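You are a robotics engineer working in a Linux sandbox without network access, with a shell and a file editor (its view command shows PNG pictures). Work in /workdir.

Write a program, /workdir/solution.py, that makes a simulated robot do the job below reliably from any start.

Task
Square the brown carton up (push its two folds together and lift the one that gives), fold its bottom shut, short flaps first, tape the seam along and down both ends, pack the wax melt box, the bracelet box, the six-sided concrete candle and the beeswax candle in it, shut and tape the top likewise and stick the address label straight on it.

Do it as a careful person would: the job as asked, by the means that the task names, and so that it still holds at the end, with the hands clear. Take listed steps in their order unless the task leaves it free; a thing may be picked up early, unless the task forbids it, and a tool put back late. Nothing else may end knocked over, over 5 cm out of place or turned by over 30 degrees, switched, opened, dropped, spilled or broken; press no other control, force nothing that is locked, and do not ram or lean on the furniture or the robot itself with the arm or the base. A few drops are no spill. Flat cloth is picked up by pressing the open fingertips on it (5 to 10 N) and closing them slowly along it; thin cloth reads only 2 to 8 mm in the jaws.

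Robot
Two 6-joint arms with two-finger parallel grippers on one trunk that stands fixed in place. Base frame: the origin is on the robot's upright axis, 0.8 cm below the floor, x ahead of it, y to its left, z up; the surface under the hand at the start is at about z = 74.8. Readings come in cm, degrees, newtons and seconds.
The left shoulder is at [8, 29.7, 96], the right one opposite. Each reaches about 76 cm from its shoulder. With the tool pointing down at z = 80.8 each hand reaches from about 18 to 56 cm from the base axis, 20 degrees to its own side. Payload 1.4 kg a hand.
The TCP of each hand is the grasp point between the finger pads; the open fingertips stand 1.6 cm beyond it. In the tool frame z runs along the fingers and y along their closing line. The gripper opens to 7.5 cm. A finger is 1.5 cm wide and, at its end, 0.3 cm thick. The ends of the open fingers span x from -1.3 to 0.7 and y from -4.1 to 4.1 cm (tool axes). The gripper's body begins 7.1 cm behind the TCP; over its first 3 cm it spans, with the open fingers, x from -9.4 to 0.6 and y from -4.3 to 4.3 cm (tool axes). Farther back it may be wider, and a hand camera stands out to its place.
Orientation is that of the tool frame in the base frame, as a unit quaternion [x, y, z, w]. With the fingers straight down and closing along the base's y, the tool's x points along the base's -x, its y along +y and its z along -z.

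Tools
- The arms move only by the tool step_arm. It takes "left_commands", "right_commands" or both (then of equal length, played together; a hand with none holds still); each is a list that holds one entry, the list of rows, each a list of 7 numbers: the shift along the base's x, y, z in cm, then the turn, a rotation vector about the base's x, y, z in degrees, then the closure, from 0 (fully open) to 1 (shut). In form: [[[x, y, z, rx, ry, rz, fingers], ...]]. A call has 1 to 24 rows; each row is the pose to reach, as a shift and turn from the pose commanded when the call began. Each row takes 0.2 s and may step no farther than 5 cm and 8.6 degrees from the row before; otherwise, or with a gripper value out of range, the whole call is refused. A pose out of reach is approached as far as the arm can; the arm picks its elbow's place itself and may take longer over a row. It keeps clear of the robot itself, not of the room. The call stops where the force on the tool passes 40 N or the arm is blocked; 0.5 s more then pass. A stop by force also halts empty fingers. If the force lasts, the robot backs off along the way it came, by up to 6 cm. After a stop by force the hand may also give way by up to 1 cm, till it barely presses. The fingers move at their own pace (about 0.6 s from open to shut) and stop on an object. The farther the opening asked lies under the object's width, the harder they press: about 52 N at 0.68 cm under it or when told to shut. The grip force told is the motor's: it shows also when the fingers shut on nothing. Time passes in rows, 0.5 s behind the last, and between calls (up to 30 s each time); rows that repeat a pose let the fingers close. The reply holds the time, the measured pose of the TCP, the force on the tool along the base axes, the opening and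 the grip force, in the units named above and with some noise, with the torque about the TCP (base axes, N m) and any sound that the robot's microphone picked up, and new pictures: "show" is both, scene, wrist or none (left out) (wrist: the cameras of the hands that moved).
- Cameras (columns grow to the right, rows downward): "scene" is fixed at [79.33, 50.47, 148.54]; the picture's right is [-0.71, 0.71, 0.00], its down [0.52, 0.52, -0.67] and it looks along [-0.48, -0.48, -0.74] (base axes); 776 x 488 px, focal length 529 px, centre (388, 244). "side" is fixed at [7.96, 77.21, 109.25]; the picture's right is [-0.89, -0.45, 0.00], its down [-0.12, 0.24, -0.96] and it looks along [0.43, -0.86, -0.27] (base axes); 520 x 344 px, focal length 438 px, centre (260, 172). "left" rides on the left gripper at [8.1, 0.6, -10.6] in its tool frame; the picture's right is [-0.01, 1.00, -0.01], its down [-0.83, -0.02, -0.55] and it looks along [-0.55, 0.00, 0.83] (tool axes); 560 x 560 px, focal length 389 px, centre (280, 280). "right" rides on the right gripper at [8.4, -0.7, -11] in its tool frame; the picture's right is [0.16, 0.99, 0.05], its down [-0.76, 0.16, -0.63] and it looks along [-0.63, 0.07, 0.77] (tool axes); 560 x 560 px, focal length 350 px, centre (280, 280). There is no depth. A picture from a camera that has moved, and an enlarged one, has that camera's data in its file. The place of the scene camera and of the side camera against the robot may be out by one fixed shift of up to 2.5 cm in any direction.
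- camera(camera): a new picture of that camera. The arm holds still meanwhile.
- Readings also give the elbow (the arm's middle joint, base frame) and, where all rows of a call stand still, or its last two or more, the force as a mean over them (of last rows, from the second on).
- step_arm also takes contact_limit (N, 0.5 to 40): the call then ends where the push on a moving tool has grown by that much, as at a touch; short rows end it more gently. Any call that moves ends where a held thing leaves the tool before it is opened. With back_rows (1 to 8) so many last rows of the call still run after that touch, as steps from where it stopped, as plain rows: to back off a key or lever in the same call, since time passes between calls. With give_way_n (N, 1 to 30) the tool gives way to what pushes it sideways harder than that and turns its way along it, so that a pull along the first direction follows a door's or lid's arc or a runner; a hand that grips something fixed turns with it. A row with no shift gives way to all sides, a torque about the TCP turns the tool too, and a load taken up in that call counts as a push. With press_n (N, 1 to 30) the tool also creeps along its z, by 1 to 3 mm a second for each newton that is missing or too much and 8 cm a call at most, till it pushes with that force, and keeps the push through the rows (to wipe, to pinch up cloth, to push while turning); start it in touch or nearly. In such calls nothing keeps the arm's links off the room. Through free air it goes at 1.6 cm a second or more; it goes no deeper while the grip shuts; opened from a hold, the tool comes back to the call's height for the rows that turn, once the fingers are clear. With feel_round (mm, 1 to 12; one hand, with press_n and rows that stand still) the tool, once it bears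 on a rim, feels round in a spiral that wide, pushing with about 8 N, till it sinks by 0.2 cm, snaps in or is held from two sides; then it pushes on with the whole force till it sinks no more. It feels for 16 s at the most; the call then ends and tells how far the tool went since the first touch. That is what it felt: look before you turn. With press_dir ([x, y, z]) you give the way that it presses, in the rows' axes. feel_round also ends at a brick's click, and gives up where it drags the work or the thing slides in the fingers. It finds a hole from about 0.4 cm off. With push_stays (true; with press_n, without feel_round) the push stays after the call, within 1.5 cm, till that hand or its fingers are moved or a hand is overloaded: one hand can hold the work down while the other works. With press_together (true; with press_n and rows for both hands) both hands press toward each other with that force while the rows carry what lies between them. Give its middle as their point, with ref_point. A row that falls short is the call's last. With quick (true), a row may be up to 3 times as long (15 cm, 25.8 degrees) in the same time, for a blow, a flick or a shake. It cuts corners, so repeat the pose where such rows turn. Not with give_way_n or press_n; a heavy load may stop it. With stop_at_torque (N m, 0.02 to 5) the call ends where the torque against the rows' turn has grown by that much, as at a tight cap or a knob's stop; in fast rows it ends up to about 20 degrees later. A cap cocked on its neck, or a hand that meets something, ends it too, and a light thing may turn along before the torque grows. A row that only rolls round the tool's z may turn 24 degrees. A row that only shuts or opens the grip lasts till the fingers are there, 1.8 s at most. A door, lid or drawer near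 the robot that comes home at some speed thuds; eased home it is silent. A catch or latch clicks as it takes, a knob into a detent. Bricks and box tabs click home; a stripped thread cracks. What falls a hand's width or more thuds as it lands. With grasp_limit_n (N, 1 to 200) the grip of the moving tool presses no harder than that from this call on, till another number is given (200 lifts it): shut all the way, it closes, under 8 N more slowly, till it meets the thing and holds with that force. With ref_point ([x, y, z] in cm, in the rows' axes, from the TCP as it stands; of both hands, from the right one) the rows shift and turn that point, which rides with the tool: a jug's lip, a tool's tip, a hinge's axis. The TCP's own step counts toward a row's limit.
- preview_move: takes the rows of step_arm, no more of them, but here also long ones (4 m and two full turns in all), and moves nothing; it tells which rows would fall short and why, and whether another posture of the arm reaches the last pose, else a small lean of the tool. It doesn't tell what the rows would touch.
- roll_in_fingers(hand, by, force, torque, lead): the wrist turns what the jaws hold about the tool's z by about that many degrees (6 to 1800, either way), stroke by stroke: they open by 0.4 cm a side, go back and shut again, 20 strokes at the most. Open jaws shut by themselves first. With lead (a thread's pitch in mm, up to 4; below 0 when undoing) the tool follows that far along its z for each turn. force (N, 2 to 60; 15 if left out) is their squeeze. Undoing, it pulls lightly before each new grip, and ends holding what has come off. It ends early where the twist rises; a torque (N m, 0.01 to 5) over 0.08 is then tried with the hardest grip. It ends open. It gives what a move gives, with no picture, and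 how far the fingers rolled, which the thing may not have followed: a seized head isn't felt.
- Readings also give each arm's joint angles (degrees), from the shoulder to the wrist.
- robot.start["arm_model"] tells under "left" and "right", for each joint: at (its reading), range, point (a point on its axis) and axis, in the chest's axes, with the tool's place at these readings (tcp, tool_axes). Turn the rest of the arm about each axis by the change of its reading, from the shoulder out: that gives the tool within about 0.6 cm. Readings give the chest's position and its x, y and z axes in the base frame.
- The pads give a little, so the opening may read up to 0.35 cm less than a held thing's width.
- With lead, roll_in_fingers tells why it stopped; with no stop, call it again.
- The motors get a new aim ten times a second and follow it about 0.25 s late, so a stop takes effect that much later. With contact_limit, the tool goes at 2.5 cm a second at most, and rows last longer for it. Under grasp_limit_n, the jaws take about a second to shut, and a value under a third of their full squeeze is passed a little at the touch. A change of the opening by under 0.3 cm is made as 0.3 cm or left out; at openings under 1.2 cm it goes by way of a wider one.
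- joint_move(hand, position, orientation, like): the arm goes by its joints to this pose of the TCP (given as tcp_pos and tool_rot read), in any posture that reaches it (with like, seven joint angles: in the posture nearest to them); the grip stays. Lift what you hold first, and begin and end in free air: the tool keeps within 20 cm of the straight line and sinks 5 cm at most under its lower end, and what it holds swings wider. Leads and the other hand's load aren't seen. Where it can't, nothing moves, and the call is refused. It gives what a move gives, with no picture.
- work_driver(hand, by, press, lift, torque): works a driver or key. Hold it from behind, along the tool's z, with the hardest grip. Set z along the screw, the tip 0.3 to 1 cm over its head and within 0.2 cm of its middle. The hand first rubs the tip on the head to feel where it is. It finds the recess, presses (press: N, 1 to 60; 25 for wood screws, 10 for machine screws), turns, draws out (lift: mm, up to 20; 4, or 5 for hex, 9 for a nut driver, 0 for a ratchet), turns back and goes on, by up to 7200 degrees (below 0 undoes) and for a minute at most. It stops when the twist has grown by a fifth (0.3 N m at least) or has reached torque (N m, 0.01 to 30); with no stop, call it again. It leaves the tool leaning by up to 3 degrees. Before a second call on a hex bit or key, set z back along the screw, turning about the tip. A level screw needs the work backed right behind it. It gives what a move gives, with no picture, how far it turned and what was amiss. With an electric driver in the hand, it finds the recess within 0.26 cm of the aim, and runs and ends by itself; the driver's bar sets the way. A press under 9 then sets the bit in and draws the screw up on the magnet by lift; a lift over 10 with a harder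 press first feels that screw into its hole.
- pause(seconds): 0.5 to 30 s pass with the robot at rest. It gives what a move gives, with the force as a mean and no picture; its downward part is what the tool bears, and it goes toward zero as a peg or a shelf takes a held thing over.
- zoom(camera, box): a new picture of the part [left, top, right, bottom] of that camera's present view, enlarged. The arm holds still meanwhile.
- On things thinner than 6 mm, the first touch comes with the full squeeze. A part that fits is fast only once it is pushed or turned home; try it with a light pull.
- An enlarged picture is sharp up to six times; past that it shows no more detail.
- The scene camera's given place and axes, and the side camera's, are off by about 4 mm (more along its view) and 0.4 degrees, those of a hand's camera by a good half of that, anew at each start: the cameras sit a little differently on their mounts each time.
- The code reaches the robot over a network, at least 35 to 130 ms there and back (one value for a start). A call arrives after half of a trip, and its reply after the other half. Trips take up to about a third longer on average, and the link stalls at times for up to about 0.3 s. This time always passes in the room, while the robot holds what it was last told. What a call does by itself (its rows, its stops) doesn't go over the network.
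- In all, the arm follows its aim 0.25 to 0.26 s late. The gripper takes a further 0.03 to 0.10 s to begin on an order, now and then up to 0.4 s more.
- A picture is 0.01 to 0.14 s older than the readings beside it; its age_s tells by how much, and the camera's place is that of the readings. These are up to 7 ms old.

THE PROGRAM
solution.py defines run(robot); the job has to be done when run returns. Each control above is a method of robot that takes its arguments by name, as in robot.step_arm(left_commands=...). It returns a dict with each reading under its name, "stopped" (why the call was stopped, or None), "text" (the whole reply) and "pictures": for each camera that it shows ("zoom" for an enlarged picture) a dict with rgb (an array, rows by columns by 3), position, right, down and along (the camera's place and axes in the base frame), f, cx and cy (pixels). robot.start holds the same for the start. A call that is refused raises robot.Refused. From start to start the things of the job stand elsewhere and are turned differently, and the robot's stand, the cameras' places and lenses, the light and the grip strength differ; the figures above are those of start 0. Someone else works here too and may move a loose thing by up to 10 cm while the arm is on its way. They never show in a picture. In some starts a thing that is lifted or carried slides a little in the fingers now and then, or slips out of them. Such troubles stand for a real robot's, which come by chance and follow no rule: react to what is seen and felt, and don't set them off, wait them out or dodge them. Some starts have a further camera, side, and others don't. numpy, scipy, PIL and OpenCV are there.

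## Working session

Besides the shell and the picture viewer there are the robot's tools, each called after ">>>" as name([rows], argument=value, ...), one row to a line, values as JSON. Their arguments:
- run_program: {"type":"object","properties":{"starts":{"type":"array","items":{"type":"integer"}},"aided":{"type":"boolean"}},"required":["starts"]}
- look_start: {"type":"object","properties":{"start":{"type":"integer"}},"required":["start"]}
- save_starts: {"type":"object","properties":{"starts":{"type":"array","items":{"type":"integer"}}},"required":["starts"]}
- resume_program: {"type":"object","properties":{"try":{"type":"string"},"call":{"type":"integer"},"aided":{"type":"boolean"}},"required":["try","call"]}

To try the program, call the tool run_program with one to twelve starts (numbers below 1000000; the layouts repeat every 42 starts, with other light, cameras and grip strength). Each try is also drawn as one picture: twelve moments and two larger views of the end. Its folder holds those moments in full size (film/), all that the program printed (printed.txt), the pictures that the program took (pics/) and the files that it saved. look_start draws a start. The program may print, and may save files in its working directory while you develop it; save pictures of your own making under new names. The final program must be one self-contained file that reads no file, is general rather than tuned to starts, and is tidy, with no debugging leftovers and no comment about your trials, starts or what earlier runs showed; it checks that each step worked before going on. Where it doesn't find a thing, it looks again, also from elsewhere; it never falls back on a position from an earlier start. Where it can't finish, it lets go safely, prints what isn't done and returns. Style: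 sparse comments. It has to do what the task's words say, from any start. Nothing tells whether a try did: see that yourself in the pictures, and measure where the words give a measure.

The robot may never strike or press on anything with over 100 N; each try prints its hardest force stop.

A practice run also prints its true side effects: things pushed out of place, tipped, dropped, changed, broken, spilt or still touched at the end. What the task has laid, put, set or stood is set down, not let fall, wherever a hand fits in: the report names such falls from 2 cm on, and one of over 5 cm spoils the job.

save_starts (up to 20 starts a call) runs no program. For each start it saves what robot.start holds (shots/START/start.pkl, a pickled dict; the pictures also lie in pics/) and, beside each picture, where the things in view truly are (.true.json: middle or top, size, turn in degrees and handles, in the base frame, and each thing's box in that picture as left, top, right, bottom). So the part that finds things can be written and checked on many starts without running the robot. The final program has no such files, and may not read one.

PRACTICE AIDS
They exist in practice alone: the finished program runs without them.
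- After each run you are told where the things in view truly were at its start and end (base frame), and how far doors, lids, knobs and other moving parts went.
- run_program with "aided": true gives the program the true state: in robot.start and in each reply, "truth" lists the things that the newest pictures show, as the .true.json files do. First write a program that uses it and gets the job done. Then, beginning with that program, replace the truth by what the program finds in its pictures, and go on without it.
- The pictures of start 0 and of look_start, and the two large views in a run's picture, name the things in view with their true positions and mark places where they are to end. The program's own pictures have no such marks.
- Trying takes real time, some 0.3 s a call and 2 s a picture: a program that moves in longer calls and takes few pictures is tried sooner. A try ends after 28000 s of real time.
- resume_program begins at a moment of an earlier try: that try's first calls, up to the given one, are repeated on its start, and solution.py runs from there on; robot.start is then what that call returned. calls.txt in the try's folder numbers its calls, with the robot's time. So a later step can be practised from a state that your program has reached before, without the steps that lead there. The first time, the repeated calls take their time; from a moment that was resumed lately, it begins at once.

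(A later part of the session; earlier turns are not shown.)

```bash
cd /workdir && wc -l src/*.py dev/x1.py dev/h.py
```

```text
   147 src/a_geo.py
   273 src/b_vis.py
    90 src/c_models.py
   277 src/d_rig.py
   208 src/e_survey.py
   198 src/f_goods.py
   416 src/g_carton.py
   104 src/h_tape.py
   196 src/i_pack.py
    34 src/y_run.py
    34 dev/x1.py
    81 dev/h.py
  2058 total
```

```bash
cd /workdir && cat src/g_carton.py
```

```text
# ---------------------------------------------------------------- the carton

FORK = 2.2
FOOTPRINT = np.stack(grid(np.linspace(-10.5, 10.5, 7), np.linspace(-7.5, 7.5, 5), [0]), -1)
LEFT_FLAP, NEAR_FLAP, RIGHT_FLAP, FAR_FLAP = range(5, 9)
STANDING_SPREAD = (1.5, 1.5, 0, 5, 2, 8, 8, 8, 8, 0)


def flap_evidence(x, flap, views):
    shape = standing_carton(x)
    return evidence([shape.pop(3 * flap + 1)], views, shape)


def right_fold(corner):
    return vec(LONG / 2 + SHORT * cos(corner), 0, BOARD + SHORT * sin(corner))


def poke_fold(side, opening, out, height, push=0., down=0., tilt=33.):
    """With one fingertip on the table, the other one's edge is as high as that fold's crease."""
    fold = right_fold(FLAT)[0] if side < 0 else -LONG / 2
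    return Aim(vec(fold - side * (out + (opening + .6) * cos(tilt)), 0, height), leaning(tilt, 90 - 90 * side, 90),
               closure(opening), vec(side * push, 0, -down), vec(-.3, side * (opening / 2 + .3), 1.6))


def stop_fold(corner, push=0.):
    """The left fingertips at the lying carton's left fold; they yield as its wall leans over."""
    return poke_fold(1, 0, np.interp(corner, (104, 135), (0, 6)), max(0, corner - 110) / 16, push, 0,
                     np.interp(corner, (45, 95), (33, 48)))


def fork_fold(corner, push=0.):
    """The right fingers as a fork round the lying carton's right fold."""
    fold, seat = right_fold(corner), vec(-.3, 0, np.interp(corner, (40, 90, 135), (.2, 1, 1.5)))
    return Aim(fold, leaning(np.interp(corner, (25, 95, 135), (50, 42, 24)), 180, 90), closure(FORK),
               -push * unit(fold + LONG / 2 * X), seat)


def pinch(hinge, angle=0., grip=None):
    """The right fingers round the middle of a long flap that leans toward +y by the angle."""
    R = turn(-angle * X)
    return Aim(hinge + 5 * R[:, 2], R @ leaning(40, 0, 0), grip, by=ZERO)


def pinch_right_flap(rim, angle=0., grip=None):
    return pinch(vec(0, -SHORT / 2 - BOARD / 2, rim), angle, grip)


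def push_short_flap(side, rim, angle, push, radius, face=1):
    """Closed fingers on the outer (1) or inner (-1) face of the short flap at that side of the crosswise carton."""
    inward = -side * X
    normal = face * (inward * cos(angle) - Z * sin(angle))
    lean = np.interp(angle, (-60, 0, 110, 160), (.7, .36, .36, -.08)) * (face > 0)
    R = frame(lean * inward - .3 * Y - Z, X)
    point = vec(side * LONG / 2, 1.5, rim) + radius * (inward * sin(angle) + Z * cos(angle)) - .5 * normal
    return Aim(point, R, 1, push * normal, vec(-.4, 0, 1.6))


def span_short_flaps(rim, x, y, z, down=0.):
    """The left fingertips on the far short flap, and the heel of that hand on the near one."""
    return Aim(vec(x, y, rim + z), turn(-5 * X) @ leaning(39, 0, 180), 1, -down * Z, vec(-5.4, 0, -1.8))


def push_left_flap(rim, y, z, down=0., tilt=78., x=-1.5, ahead=0., roll=0.):
    """The left fingers, nearly level and across the carton."""
    return Aim(vec(x, y, rim + z), leaning(tilt, -90, -90) @ spin(roll), 1, vec(ahead, 0, -down))


def back_wall(rim, out, up=0.):
    """The left fingertips keep the carton from sliding their way."""
    return Aim(vec(-3.5, SHORT / 2 + .5 + out, rim - 1.5 + up), leaning(65, -90, -90), .1)


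def push_right_flap(rim, y, z, down=0., x=-4.5):
    return Aim(vec(x, y, rim + z), frame(vec(.75, .9, -1), Y), 1, -down * Z)


def hold_right_flap(rim, y, z, down=0.):
    return Aim(vec(-3.3, y, rim + z), leaning(32, 70, 70), 1, -down * Z)


class Folder(Handler):
    """Sets the carton up and works its flaps."""

    def choose_site(self, sites, cost, outline, aims, ignore=()):
        """The best site for work on the carton, which there covers the outline."""
        others = self.screens(self.carton, *ignore)
        points = seen_from_base(sites[:, None], Aim(outline, np.eye(3))).point
        cost = cost + 2 * lack(self.inset(points).min(1), 2.5) + lack(clearance(points + Z, 0, others), 3)
        series = {arm: postures(arm, sites, own) for arm, own in aims.items()}
        best, flaw = self.rig.choose(series, cost, 2, opening=2, shape=others, alone=True)
        log('site', sites[best], 'flaw %.1f cost %.1f' % (flaw, cost[best]), *[margin(q[best]).round() for q in series.values()])
        return sites[best]

    def sites(self, xs, ys, yaws):
        return np.stack(grid(xs, ys, [self.level], yaws), -1)

    def drag_way(self, goal, fraction):
        """Where the flat carton is on its way to the goal: it moves off first and turns later."""
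        start = self.carton.x
        yaw = start[3] + wrap(goal[..., 3] - start[3]) * fraction ** 1.5
        a, b = (x[..., :3] + SHORT / 2 * toward(x[..., 3]) for x in (start, goal))
        middle = b + (a - b) * (1 - fraction) ** 1.5
        return np.concatenate([middle - SHORT / 2 * toward(yaw), yaw[..., None]], -1)

    def swept(self, goal, fractions):
        x, y = grid(np.linspace(-LONG / 2, LONG / 2 + SHORT, 15), np.linspace(-1, 1, 11) * (TALL / 2 + FLAP))
        sheet = Aim(np.c_[x, y, 0 * x + 1], np.eye(3))
        return np.concatenate([seen_from_base(self.drag_way(goal, f)[..., None, :], sheet).point for f in fractions], -2)

    def make_room(self):
        """Chooses where to square the carton, and moves what lies where it or the hands will go."""
        now = self.carton.x[:4]
        sites = np.vstack([now, self.sites(range(36, 54, 2), range(-4, 21, 2), range(-110, -69, 10))])
        cost = norm(wrap(sites - vec(43, 8, self.level, -90)) / vec(8, 8, 1, 25), axis=1) / 2 + .6 * (sites != now).any(1)
        aims = {self.left: [poke_fold(1, 0, 1.5, 0), *map(stop_fold, (100, 118, 135))],
                self.right: [poke_fold(-1, 1, 1.5, 0), fork_fold(90), fork_fold(135)]}
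        aims[self.right] += [seen_from_base(vec(0, 0, 0, 180), aim) for aim in self.tube_pinch(90)]
        self.goal = self.choose_site(sites, cost, dots([cuboid(-12, 27, -9, 13, 0, 0)]), aims, [*self.goods, self.gun])
        zone = [self.swept(self.goal, np.linspace(.4, 1, 4)), self.work_zone()]
        for arm, own in aims.items():
            centres, radii = arm.balls(postures(arm, self.goal, own), 2)
            zone += [(centres + np.outer(radii, unit(out - Z))).reshape(-1, 3) for out in (X, Y, -X, -Y)]
        zone = np.vstack(zone)
        for item in [*sorted(self.goods, key=lambda good: norm(good.x[:3] - shoulder(1)) - 5 * good.height), self.gun]:
            if self.room_for(item, item.x, zone) < 1 or item is self.gun and self.awkward(item, item.x) > 1.5:
                self.rig.stand_by(self.rig.other(self.arm_for(item)))
                self.shift(item, np.vstack([zone, self.swept(self.goal, (0, .2))]))

    def work_zone(self):
        points = np.stack(grid(range(28, 65), range(-20, 19), [self.level]), -1)
        return points[norm(points - self.on_table(46, -1), 3, axis=1) < 18]

    def drag(self):
        """Slides the flat carton under two fingertips to where both hands reach its folds."""
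        for _ in range(8):
            self.find(self.left, self.carton, 36)
            now = self.carton.x[:4]
            off = wrap(self.goal - now)
            if norm(off[:2]) < 2.2 and abs(off[3]) < 5:
                return
            way = [self.drag_way(self.goal, f) for f in np.linspace(0, min(1, 50 / (abs(off[3]) + 1)) ** .67, 5)]
            back = spin(-(now[3] + way[-1][3]) / 2)
            nearer = np.interp((now[:3] + SHORT / 2 * toward(now[3]))[0], (42, 52), (0, 4))
            aims = {}
            for arm in self.rig.arms:
                point = SHORT / 2 * X + back @ vec(-nearer, 10 * arm.side, 1.2)
                tilt = np.arange(8, 36, 3)
                R = back @ leaning(tilt, -30 * arm.side, 0)
                q = np.concatenate([postures(arm, site, [Aim(point, R)]) for site in way], 1)
                aims[arm] = Aim(point, R[np.argmin(lack(margin(q).min(1), 10) + tilt / 20)], 1)
                self.go(arm, now, above(aims[arm], 5))
            self.play(now, {arm: [above(aim, .7)] for arm, aim in aims.items()}, 2)
            pressing = dict(press_n=4, press_dir=[0, 0, -1])
            self.rig.move({arm: [arm.order] for arm in aims}, rest=6, **pressing)
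            paths = {}
            for arm, aim in aims.items():
                along = [seen_from_base(site, above(aim, .7)) for site in way]
                paths[arm] = [arm.to(b.point + 1.6 * unit(b.point - a.point), b.R) for a, b in zip(along, along[1:])]
            self.rig.move(paths, .7, **pressing)
            self.play(way[-1], {arm: [above(aim, 7)] for arm, aim in aims.items()}, 2)
            self.carton.x[:4] = way[-1]
            self.rig.stand_by(self.right)
        raise Failed('the flat carton does not slide into place')

    def break_open(self, attempt):
        """Pushes the flat carton's folds together at their creases and lifts the right one as it gives."""
        site, arms = self.carton.x, self.rig.arms
        openings, push = {self.left: 0, self.right: (1.1, .8, 1.45)[attempt % 3]}, min(24 + 3 * attempt, 31)
        tops = dict.fromkeys(arms, 0)

        def both(out, lift, *forces):
            return {arm: [poke_fold(arm.side, openings[arm], out, tops[arm] + lift[arm is self.right], *forces)]
                    for arm in arms}

        def arc(*stages):
            paths = {arm: [] for arm in arms}
            for corner, force in stages:
                fold = right_fold(corner)
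                (left,), (right,) = both(0, (0, 0), force, force * fold[2] / 30).values()
                paths[self.left].append(left)
                paths[self.right].append(right._replace(point=right.point + fold - right_fold(FLAT)))
            self.play(site, paths, .9, rest=2)

        for arm, (aim,) in both(1.3, (3, 3)).items():
            self.go(arm, site, aim)
        touching = both(1.3, (-.7, -.7))
        self.play(site, touching, rest=2)
        tops = {arm: arm.point(aim.by)[2] - self.level for arm, (aim,) in touching.items()}
        log('tops', vec([*tops.values()]))
        self.play(site, both(1.3, (.1, .1)))
        self.play(site, both(0, (0, 0), 9, 1.5), .5)
        self.play(site, both(0, (0, 1.5), 11, 1))
        span = norm(self.left.point() - self.right.point())
        self.play(site, both(0, (0, 1.5), push, 1), .6, rest=2)
        arc((14, .7 * push), (24, 11), (36, 9))
        log('shrink', span - norm(self.left.point() - self.right.point()))
        if span - norm(self.left.point() - self.right.point()) > 1:
            arc((50, 6), (70, 4))
            self.rig.wait(3)
            arc((55, 2), (40, 0), (30, -3))
            site[4] = 40
        else:
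            arc((8, 6), (FLAT, 0))
        self.rig.move({arm: [arm.shifted(up * Z - 3 * arm.side * toward(site[3])) for up in (1, 5)] for arm in arms}, 1.5)

    def bend_over(self, furthest, seconds):
        """Leads the right fold on past square and holds it there, since the card springs back."""
        site = self.carton.x
        corner = site[4]
        self.go(self.left, site, above(stop_fold(corner), 0, 4))
        self.go(self.right, site, above(fork_fold(corner), 0, 4)._replace(grip=closure(3.5)))
        stages = [(corner, 0), *((angle, 4) for angle in np.linspace(corner, 100, 6)),
                  *((angle, 2) for angle in np.linspace(105, furthest, 4))]
        self.play(site, {self.left: [stop_fold(*stage) for stage in stages],
                         self.right: [fork_fold(*stage) for stage in stages]}, .8)
        self.rig.wait(seconds)
        self.play(site, {self.left: [above(stop_fold(furthest), 1, 3)] * 3,
                         self.right: [fork_fold(115), fork_fold(100), above(fork_fold(90), 0, 5)]})
        site[4] = 88

    def watch_tube(self):
        """Measures the lying carton's place and corner angle."""
        carton = self.carton
        views = [self.rig.look(arm, carton.middle, 36, 45) for arm in self.rig.arms] + [self.rig.scene(carton.middle, 24)]
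        best = Fit(0, None, None)
        for angles in (np.unique(np.maximum(carton.x[4] + vec(-10, 0, 10), FLAT)), np.arange(FLAT, 110, 10)):
            guesses = [x for corner in angles
                       for x in search(lying_carton, np.r_[carton.x[:4], corner], 13, range(-18, 19, 6), views, 1.5, 1)]
            found = best_fit(lying_carton, guesses, (1.5, 1.5, 0, 5, 8), views, window=1.5)
            log('tube', round(found.evidence, 2), found.x, miss(carton, found.x), flaps())
            best = max(best, found, key=lambda found: found.evidence)
            if best.evidence > SURE:
                break
        if best.evidence < .35:
            raise Failed('the carton is not where it was squared')
        carton.x = best.x

    def square(self):
        carton, furthest, seconds = self.carton, 132, 15
        for attempt in range(8):
            if carton.x[4] < 18:
                self.drag()
                self.break_open(attempt)
            elif carton.x[4] < 86 - attempt / 2:
                if carton.x[4] > 70:
                    furthest, seconds = 137, 30
                self.bend_over(furthest, seconds)
            else:
                return
            self.watch_tube()
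        raise Failed('the carton does not stay square')

    @staticmethod
    def tube_pinch(corner):
        """The way onto the near flap of the lying carton's upper wall, seen from the carton turned round."""
        hinge = vec(-SHORT * cos(corner), TALL / 2, SHORT * sin(corner) + .5)
        return [above(pinch(hinge - 2 * Z, 60, 0), 0, 5.5), pinch(hinge - Z, 65, 0), pinch(hinge + Z, 70)]

    def crosswise_site(self, rim):
        sites = self.sites(np.arange(38, 50), np.arange(-6, 7), range(65, 96, 5))
        aims = {arm: [push_short_flap(arm.side, rim, angle, 0, 5.5) for angle in (-30, 45, 150)] for arm in self.rig.arms}
        aims[self.right] += [pinch_right_flap(rim), above(pinch_right_flap(rim), 5)]
        cost = norm((sites - vec(41, 0, self.level, 90)) / vec(8, 8, 1, 25), axis=1)
        return self.choose_site(sites, cost, FOOTPRINT, aims)

    def stand(self):
        """Lifts the tube by a bottom flap and stands it crosswise, bottom up."""
        carton, arm = self.carton, self.right
        self.rig.stand_by(self.left)
        site, (near, onto, level) = carton.x[:4] + vec(0, 0, 0, 180), self.tube_pinch(carton.x[4])
        goal, standing = self.crosswise_site(TALL + FLAP), pinch_right_flap(TALL + FLAP)
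        self.go(arm, site, near)
        self.play(site, {arm: [onto]}, 1.5)
        self.rig.grip(arm, .7, 20)
        self.play(site, {arm: [level]})
        self.take(arm, carton, (.15, .7), 20)
        hinge = level.point - 5 * vec(0, sin(70), cos(70))
        way = [seen_from_base(site, pinch(hinge + up * Z, angle)) for up, angle in ((7, 60), (10, 40))]
        way += [seen_from_base(goal, aim) for aim in (pinch(vec(0, -4.7, TALL + FLAP + 6), 20), above(standing, 3))]
        self.play(np.zeros(4), {arm: way}, 2, swing=5, rest=2)
        self.play(goal, {arm: [standing]}, .5)
        carton.model, carton.x = standing_carton, np.r_[goal, 90, np.zeros(5)]
        self.release(carton, goal, 4.5)
        self.play(goal, {arm: [above(standing, 1, 6)]}, 2)

    def watch(self, *arms):
        """Measures the standing carton's place and flaps."""
        carton, rig = self.carton, self.rig
        target, best = carton.x[:3] + rim_height(carton.x) * Z, Fit(0, None, None)
        views = [rig.look(arm, target, 32, 50) for arm in arms] + [rig.scene(carton.middle, 22)]
        for reach, yaws in ((0, ()), (14, range(-24, 25, 6)), (21, range(-90, 90, 8))):
            guesses = search(standing_carton, carton.x, reach, yaws, views, 1.5, 3) if reach else [carton.x]
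            _, x, places = best_fit(standing_carton, guesses, STANDING_SPREAD, views, window=1.5)
            for view, place in zip(views, places):
                view.eye, view.R = place
            for flap in range(4):
                options = [np.r_[x[:5 + flap], angle, x[6 + flap:]] for angle in np.r_[x[5 + flap], -72:110:5]]
                x = max(options, key=lambda x: flap_evidence(x, flap, views) - abs(x - carton.x)[5 + flap] / 700)
            found = fit(standing_carton, x, STANDING_SPREAD, views, .6)
            log('watch', round(found.evidence, 2), found.x.round(1), miss(carton, found.x), flaps())
            best = max(best, found, key=lambda found: found.evidence)
            if best.evidence > .45:
                break
        if best.evidence < .33:
            raise Failed('the carton is not standing as it should')
        carton.x = best.x

    def bend_short_flaps(self, furthest, seconds):
        carton, arms = self.carton, self.rig.arms
        rim, paths = rim_height(carton.x) - BOARD, {}
        for arm, flap in zip(arms, (FAR_FLAP, NEAR_FLAP)):
            angle, push = carton.x[flap], partial(push_short_flap, arm.side, rim)
            self.go(arm, carton.x, push(angle - 25, 0, 9.5))
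            paths[arm] = [push(angle - 14, 0, 6.5)] + [push(a, min(6, (a - angle) / 12), np.interp(a, (40, 110), (5.5, 4.3)))
                                                       for a in np.linspace(angle, furthest, 9)]
        self.play(carton.x, paths, .8)
        self.rig.wait(seconds)
        back = ((.8 * furthest, 3, 4.3), (.57 * furthest, 0, 4.5), (25, 0, 8))
        self.play(carton.x, {arm: [push_short_flap(arm.side, rim, *stage) for stage in back] for arm in arms})
        carton.x[[NEAR_FLAP, FAR_FLAP]] = .61 * furthest
        self.watch(*arms)
        return carton.x[[NEAR_FLAP, FAR_FLAP]].min()

    def fold_short_flaps(self):
        """Bends them far past level, so that they stay level when let go."""
        self.watch(*self.rig.arms)
        if not any(self.bend_short_flaps(*bend) > 82 for bend in ((148, 8), (158, 12), (168, 20))):
            raise Failed('the short flaps do not stay folded')

    def carry(self, goal):
        """Moves the standing carton by its right flap."""
        carton, arm = self.carton, self.right
        for attempt in range(4):
            off = wrap(goal - carton.x[:4])
            if norm(off[:2]) < 1.5 + attempt / 4 and abs(off[3]) < 5 + attempt:
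                return
            grasp = pinch_right_flap(rim_height(carton.x), carton.x[RIGHT_FLAP])
            self.rig.stand_by(self.left)
            self.go(arm, carton.x, above(grasp, 3, 4)._replace(grip=closure(5)))
            self.play(carton.x, {arm: [grasp]}, 2)
            self.take(arm, carton, (.15, .7), 30)
            way = [seen_from_base(carton.x[:4] + f * off, above(grasp, .5)) for f in np.linspace(0, 1, 8)]
            self.play(np.zeros(4), {arm: [*way, seen_from_base(goal, grasp)]}, 1.2, swing=4, rest=2)
            self.settle(arm, goal, grasp, .8)
            self.rig.move({arm: [Order(*arm.told, None)]}, 1)
            self.release(carton, goal, 4)
            self.rig.move({arm: [arm.shifted(3 * Z - 4 * arm.order.R[:, 2])]})
            self.watch(*self.rig.arms)
        raise Failed('the carton does not get to its place')

    def crease_left_flap(self, rim):
        """Breaks the stiff crease in the fingers, since a push would slide the empty carton away."""
        site, arm = self.carton.x, self.right

        def pinched(angle, down=0.):
            return pinch(vec(0, SHORT / 2 + BOARD / 2, rim), -angle)._replace(force=-down * Z)

        self.rig.stand_by(self.left)
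        self.go(arm, site, above(pinched(site[LEFT_FLAP]), 3, 4)._replace(grip=closure(5)))
        self.play(site, {arm: [pinched(site[LEFT_FLAP])]}, 2)
        self.rig.grip(arm, 1, 40)
        self.play(site, {arm: [pinched(site[LEFT_FLAP], 6), pinched(18, 7), pinched(33, 7), pinched(48, 7), pinched(28)]}, swing=3)
        self.rig.grip(arm, closure(4))
        self.play(site, {arm: [above(pinched(28), 2, 5)]}, 2)
        site[LEFT_FLAP] = 23

    def fold_right_flap(self, rim):
        """The left hand meanwhile backs the light carton, or holds short flaps down that would be in the way."""
        site, left, right = self.carton.x, self.left, self.right
        springy = site[[NEAR_FLAP, FAR_FLAP]].min() < 82 and site[RIGHT_FLAP] < 25
        push, span = partial(push_right_flap, rim, x=2 if springy else -4.5), partial(span_short_flaps, rim)
        if springy:
            self.rig.stand_by(right)
            self.go(left, site, span(.3, 1.5, 9))
            self.play(site, {left: [span(.3, 1.5, 3.5), span(-.2, 1.5, 1.2, 3), span(-1.3, 1.5, -.4, 8)]}, .8, rest=3)
        else:
            self.go(left, site, back_wall(rim, 2.5))
            self.play(site, {left: [back_wall(rim, -.3)]})
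        self.go(right, site, push(-10.8, 5.8))
        self.play(site, {right: [push(-8, 5.8), push(-4.3, 5.2, 1)]}, .7)
        if springy:
            self.play(site, {left: [span(-1.3, 1.5, 1), span(-1.3, 2, 10), span(-1.3, 9, 11)]}, 1.5)
        self.play(site, {right: [push(.4, 4.8), push(-.1, 2.5, 2), push(-1.6, .6, 7), push(-3.4, .6, 12)]}, .8)
        if not springy:
            self.play(site, {left: [back_wall(rim, 3.5, 1)]}, 2)
        site[[NEAR_FLAP, RIGHT_FLAP, FAR_FLAP]] = 90

    def fold_left_flap(self, rim):
        """The right hand meanwhile keeps its flap and the carton down."""
        carton, left, right = self.carton, self.left, self.right
        site, push, hold = carton.x, partial(push_left_flap, rim), partial(hold_right_flap, rim)
        self.play(site, {right: [push_right_flap(rim, -4.4, 1, 1), hold(-4.8, 1, 1), hold(-3.6, .3, 17)]})
        self.watch(left)
        self.go(left, carton.x, push(11, 6.4, 0, 62))
        self.play(carton.x, {left: [push(8, 6.4, 0, 62), push(4.5, 6.3, 0, 66), push(1.5, 6), push(0, 5), push(-1.6, 3.5),
                                    push(-2.4, .6, 3), push(-2.4, -.1, 14)]}, .7)
        self.play(site, {right: [hold(-3.6, .6), hold(-4.4, 3), push_right_flap(rim, -7.6, 10)]}, 1.5)
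        self.play(carton.x, {left: [push(-2.4, -.1, 14, roll=28)]})
        carton.x[LEFT_FLAP] = 90

    def fold_long_flaps(self):
        """Ends with the left fingers across both flaps."""
        carton = self.carton
        rim = rim_height(carton.x) + .1
        self.carry(self.taping_site(rim))
        if carton.x[[NEAR_FLAP, FAR_FLAP]].min() > 80 and carton.x[[LEFT_FLAP, RIGHT_FLAP]].max() < 18:
            self.crease_left_flap(rim)
        self.fold_right_flap(rim)
        self.fold_left_flap(rim)
        self.seat = carton.x
        self.watch(self.right)
        moved = wrap(carton.x - self.seat)
        if carton.x[[LEFT_FLAP, RIGHT_FLAP]].min() < 78 or norm(moved[:2]) > 3 or abs(moved[3]) > 10:
            raise Failed('the long flaps are not shut')
```

```bash
cd /workdir && cat dev/x1.py && cat src/f_goods.py
```

```text
def state(self, site, rim, tag=''):
    S = spin(site[3]); log('S', tag, *[f"{((a.point(vec(-.4,0,1.6)) - site[:3]) @ S - rim * Z).round(1)} f{push_estimate(a, TIP, site[3])}" for a in self.rig.arms], ((vec(DEV['truth']['brown carton']['centre']) - site[:3]) @ S).round(1), flaps().split(']')[-1])
def press_right_flap(rim, angle, push=0., x=3.):
    edge = vec(x, -SHORT / 2, rim) + turn(-angle * X) @ vec(0, -BOARD, FLAP)
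    return Aim(edge, leaning(np.interp(angle, (40, 85), (68, 38)), 60, 265), 1, push * vec(0, .35, -.9), vec(-3.2, 0, -.9))
def hold_right_flap(rim, y, z, down=0.):
    return Aim(vec(3, y, rim + z), leaning(32, 60, 265), 1, -down * Z)
def fold_long_flaps(self):
    carton, left, right = self.carton, self.left, self.right
    rim = rim_height(carton.x) + .1
    self.carry(self.taping_site(rim)); site = carton.x
    press, span, hold, push = (partial(f, rim) for f in (press_right_flap, span_short_flaps, hold_right_flap, push_left_flap))
    self.rig.stand_by(right)
    self.go(left, site, span(.3, 1.5, 9))
    self.play(site, {left: [span(.3, 1.5, 3.5), span(-.2, 1.5, 1.2, 3), span(-1.3, 1.5, -.4, 8)]}, .8, rest=3)
    self.go(right, site, above(press(0), 2.5))
    for st in ((0, 0), (0, 6), (10, 8), (20, 8), (28, 7)):
        self.play(site, {right: [press(*st)]}, .7); state(self, site, rim, st)
    self.play(site, {left: [span(-1.3, 1.5, 1), span(-3, 2, 5), span(-5, 2.5, 10), span(-5, 10, 11)]}, 1.5); state(self, site, rim)
    for st in ((45, 6), (60, 5), (75, 5), (86, 5)):
        self.play(site, {right: [press(*st)]}, .7); state(self, site, rim, st)
    for st in ((-1.5, .7, 6), (-3.6, .6, 10), (-3.6, .3, 17)):
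        self.play(site, {right: [hold(*st)]}, .7); state(self, site, rim, st)
    self.watch(left)
    self.go(left, carton.x, push(11, 6.4, 0, 62))
    for a in [push(8, 6.4, 0, 62), push(4.5, 6.3, 0, 66), push(1.5, 6), push(0, 5), push(-1.6, 3.5), push(-2.4, .6, 3), push(-2.4, -.1, 14)]:
        self.play(carton.x, {left: [a]}, .7); state(self, site, rim)
    self.play(site, {right: [hold(-3.6, .6), hold(-4.5, 2.5), above(press(-15), 1)]}, 1.5)
    self.play(carton.x, {left: [push(-2.4, -.1, 14, roll=28)]}); state(self, site, rim)
    carton.x[5:9] = 90
    self.seat = carton.x
    self.watch(self.right)
Job.fold_long_flaps = fold_long_flaps
Job.do = lambda self, step: getattr(self, step)()


# ---------------------------------------------------------------- handling

PAD = vec(-.3, 0, 1)
Aim = namedtuple('Aim', 'point R grip force by', defaults=(None, ZERO, TIP))


def closure(opening):
    return float(np.clip(1 - opening / 7.5, 0, 1))


def seen_from_base(site, aim):
    """An aim that is given at a site (x, y, z and yaw), or at many sites."""
    S = spin(site[..., 3])
    return aim._replace(point=site[..., :3] + dot(S, aim.point[..., None, :]), R=S @ aim.R, force=S @ aim.force)


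def postures(arm, sites, aims):
    aims = [seen_from_base(sites, aim) for aim in aims]
    return np.stack([arm.joints(aim.point, aim.R, aim.by) for aim in aims], -2)


def above(aim, height, back=0.):
    return aim._replace(point=aim.point + height * Z - back * aim.R[..., 2], force=ZERO)


def grasp_on(item, tilt, roll, cant=0., along=0.):
    cant, along = (vec(value)[..., None] * toward(roll) for value in (cant, along))
    return Aim(item.hold + along, turn(cant) @ leaning(tilt, roll, roll), by=PAD)


def dots(shape):
    """Points round the solids' ends."""
    return np.vstack([np.linspace(solid, np.roll(solid, 1, 1), 5).reshape(-1, 3) for solid in shape])


class Handler(Bench):
    """Picks things up and sets them down."""

    def go(self, arm, site, aim, pace=1.):
        self.rig.travel(arm, arm.to(*seen_from_base(site, aim)), pace)

    def play(self, site, paths, speed=1., **options):
        self.rig.move({arm: [arm.to(*seen_from_base(site, aim)) for aim in aims] for arm, aims in paths.items()},
                      speed, **options)

    def settle(self, arm, site, aim, tolerance=.2):
        """Makes up for the arm's lag, and returns the site as it then has to be ordered."""
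        wanted, site = seen_from_base(site, aim).point, site[:4].copy()
        for _ in range(3):
            lag = wanted - arm.point(aim.by)
            if norm(lag) < tolerance:
                break
            site[:3] += .8 * np.clip(lag, -1, 1)
            self.play(site, {arm: [aim]})
        return site

    def take(self, arm, thing, widths, force, weight=0.):
        opened = arm.order.grip
        self.rig.grip(arm, 1, force)
        if not widths[0] < arm.width < widths[1]:
            self.rig.grip(arm, opened)
            raise Failed(f'the {thing.name} is not in the fingers')
        arm.carry(thing.shape, weight)
        thing.held = arm

    def release(self, thing, site, opening):
        arm, thing.held = thing.held, None
        thing.x[:4] = site[:4]
        arm.let_go()
        self.rig.grip(arm, closure(opening))

    def arm_for(self, item):
        return self.left if item.side > 0 else self.right

    def pick(self, item, plan):
        """Lifts the item by the grasp that the plan returns first."""
        arm, planned = self.arm_for(item), None
        for _ in range(8):
            views = self.find(arm, item)
            hidden = planned is not None and norm(item.x[:2] - planned[:2]) < .7
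            chosen, planned = plan(), item.x
            if chosen is None:
                planned = None
                continue
            grasp = chosen[0]
            self.go(arm, item.x, above(grasp, 5.5)._replace(grip=closure(max(item.width + 2, 5))))
            views.append(self.rig.view(arm))
            if hidden or self.recognise(item, views[-1:]) and norm(item.x[:2] - planned[:2]) < 1:
                self.recognise(item, views)
                self.play(item.x, {arm: [above(grasp, 3.5), grasp]}, contact_limit=22)
                self.take(arm, item, item.width + vec(-.7, .6), item.squeeze, item.weight)
                item.grasp = grasp
                self.play(item.x, {arm: [above(grasp, 6)]}, 1.5)
                return chosen
        raise Failed(f'the {item.name} could not be picked up')

    def in_hand(self, item, grasp):
        """The grasp as the hand's camera shows it, since things slide in the fingers."""
        arm = item.held
        views = [self.rig.view(arm)] + ([self.rig.scene(arm.point(), 20)] if item is self.gun else [])
        R = arm.pose()[1] @ grasp.R.T
        origin = arm.point(PAD) - R @ grasp.point
        sliding = frame(Z, grasp.R[:, 1])

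        def model(x):
            return placed(item.model(np.r_[np.zeros(6), item.x[6]]), *(R @ part for part in slid(x)))

        def slid(x):
            S = turn(sliding @ x[3:])
            return origin @ R + sliding @ x[:3] + grasp.point - S @ grasp.point, S

        guesses = [vec(0, 0, 0, 0, pitch, 0) for pitch in (0, -12, 12)]
        found = best_fit(model, guesses, (.6, .15, .6, 1, 5, 1), views, window=.7, slack=.3)
        log('inhand', item.name, round(found.evidence, 2), found.x.round(1), miss(item, np.r_[R @ slid(found.x)[0], 0, 0, 0, item.x[6]]))
        if found.evidence < .4:
            return grasp
        shift, S = slid(found.x)
        return grasp._replace(point=(grasp.point + origin @ R - shift) @ S, R=S.T @ grasp.R)

    def put(self, item, site, grasp):
        arm = item.held
        self.go(arm, site, above(grasp, 5), .7)
        grasp = self.in_hand(item, grasp)
        self.play(site, {arm: [above(grasp, .1)]})
        self.release(item, site, max(item.width + 2, 5))
        self.play(site, {arm: [above(grasp, 5.5)]}, 2)

    def room_for(self, item, sites, zone):
        """The gap between the item, at each of the sites, and those points of the zone that are low enough."""
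        low = zone[zone[:, 2] < self.level + item.height + 1, :2]
        centres = seen_from_base(sites[..., None, :], Aim(item.discs, np.eye(3))).point[..., :2]
        return (KDTree(low).query(centres)[0] - item.discs[:, 2]).min(-1)

    def awkward(self, item, sites):
        """How hard it is to take the item from the sites in the grasp that the work with it needs."""
        roll = np.arange(0, 360, max(item.period, 60))
        flaws = lack(margin(postures(self.arm_for(item), sites, [grasp_on(item, item.tilt, r) for r in roll])), 15)
        return np.minimum(flaws.min(-1), 3 + 9 * (item is self.gun)) + np.minimum(flaws, 3).mean(-1) / 5

    def card_behind(self, item):
        """The instruction card's room, cut back as far as the item shows it to be free."""
        ahead = toward(self.table[3])
        return placed(self.fixed[1:], max(0, ((corners(item.shape) - self.table[:3]) @ ahead).max() - 41) * ahead, np.eye(3))

    def plan_shift(self, item, zone):
        """A grasp, the grasp as it sets the item down, and a handy site outside the zone."""
        arm, others = self.arm_for(item), self.screens(item, self.carton)
        sites = np.stack(grid(range(22, 68, 2), item.side * np.arange(10, 70, 2), [self.level + item.foot], range(0, 360, 15)), -1)
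        centres = seen_from_base(sites[:, None], Aim(item.discs, np.eye(3))).point
        price = (2 * lack(self.room_for(item, sites, zone), 3)
                 + 2 * lack(self.room_for(item, sites, dots(others) * (X + Y)), 5)
                 + 4 * lack((self.inset(centres) - item.discs[:, 2]).min(1), 2) + self.awkward(item, sites) / 2)
        handy = np.argsort(price + self.rig.random.uniform(0, .8, len(price)))[:400]
        roll, tilt, cant = grid(range(0, 360, item.period), range(-15, 56, 5), (-10, 0, 10) if item.period == 180 else [0])
        up = grasp_on(item, tilt, roll, cant)
        q = postures(arm, item.x, [up, above(up, 6)])
        cost = ((tilt - item.tilt) / 50) ** 2 + abs(cant) / 10
        easy = np.argsort(cost + lack(margin(q).min(1), 10) + lack(self.rig.gap(arm, q, 7, others).min(1), 1))[:12]
        k, g = (values.astype(int) for values in grid(handy, easy))
        down = grasp_on(item, tilt[g], roll[g])
        q = np.concatenate([q[g], postures(arm, sites[k], [down, above(down, 5.5)])], 1)
        cost = cost[g] + price[k] + norm(q[:, 0] - q[:, 2], axis=1) / 300
        best, flaw = self.rig.choose({arm: q}, cost, 1, opening=7, shape=others + self.card_behind(item))
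        k, g = k[best], g[best]
        log('shift', item.name, sites[k], 'flaw %.1f price %.1f' % (flaw, price[k]), margin(q[best]).round(), tilt[g], cant[g])
        if flaw > 2.5 and item is not self.gun:
            return self.coax(item)
        return grasp_on(item, tilt[g], roll[g], cant[g]), grasp_on(item, tilt[g], roll[g]), sites[k]

    def shift(self, item, zone):
        _, down, site = self.pick(item, lambda: self.plan_shift(item, zone))
        self.put(item, site, down)

    def coax(self, good):
        """Draws a good that can't be gripped where it lies nearer with a fingertip."""
        arm, length, width = self.left, good.length, good.width
        way, offset, tilt, direction, roll = grid(range(0, 360, min(good.period, 90)), (-.25, 0, .25), range(0, 61, 10),
                                                  range(-60, 61, 20), range(-90, 91, 30))
        outward = heading(good.x[:3] - shoulder(1)) - good.x[3]
        ends = (way % 180 == 0) & (good.period > 60)
        if good.period <= 60:
            way = way + 90
        side = toward(way + 90) * (offset * np.where(ends, width, length))[:, None]
        touch = toward(way) * np.where(ends, length, width)[:, None] / 2 + side + 1.3 * Z
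        R = leaning(tilt, outward + direction, outward + direction + roll)
        aims = [Aim(touch + toward(way) * out + up * Z, R, 1) for out, up in ((3.2, 4), (3.2, 0), (-2.5, 0), (-1.5, 5))]
        turning = (good.period > 60) * ~ends * offset * np.sign(sin(2 * outward))
        cost = 4 * (1 - cos(way - outward)) + (tilt / 60) ** 2 + (roll / 90) ** 2 + abs(offset) - 4 * turning
        best, flaw = self.rig.choose({arm: postures(arm, good.x, aims)}, cost, 1, opening=0,
                                     shape=self.screens(good, self.carton) + self.fixed[:1] + self.card_behind(good))
        log('coax', flaw, way[best], offset[best], tilt[best], direction[best], roll[best], outward)
        if flaw > 3:
            raise Failed(f'the {good.name} is out of reach')
        aims = [Aim(aim.point[best], R[best], 1) for aim in aims]
        self.go(arm, good.x, aims[0])
        self.play(good.x, {arm: aims[1:]}, .7)
```

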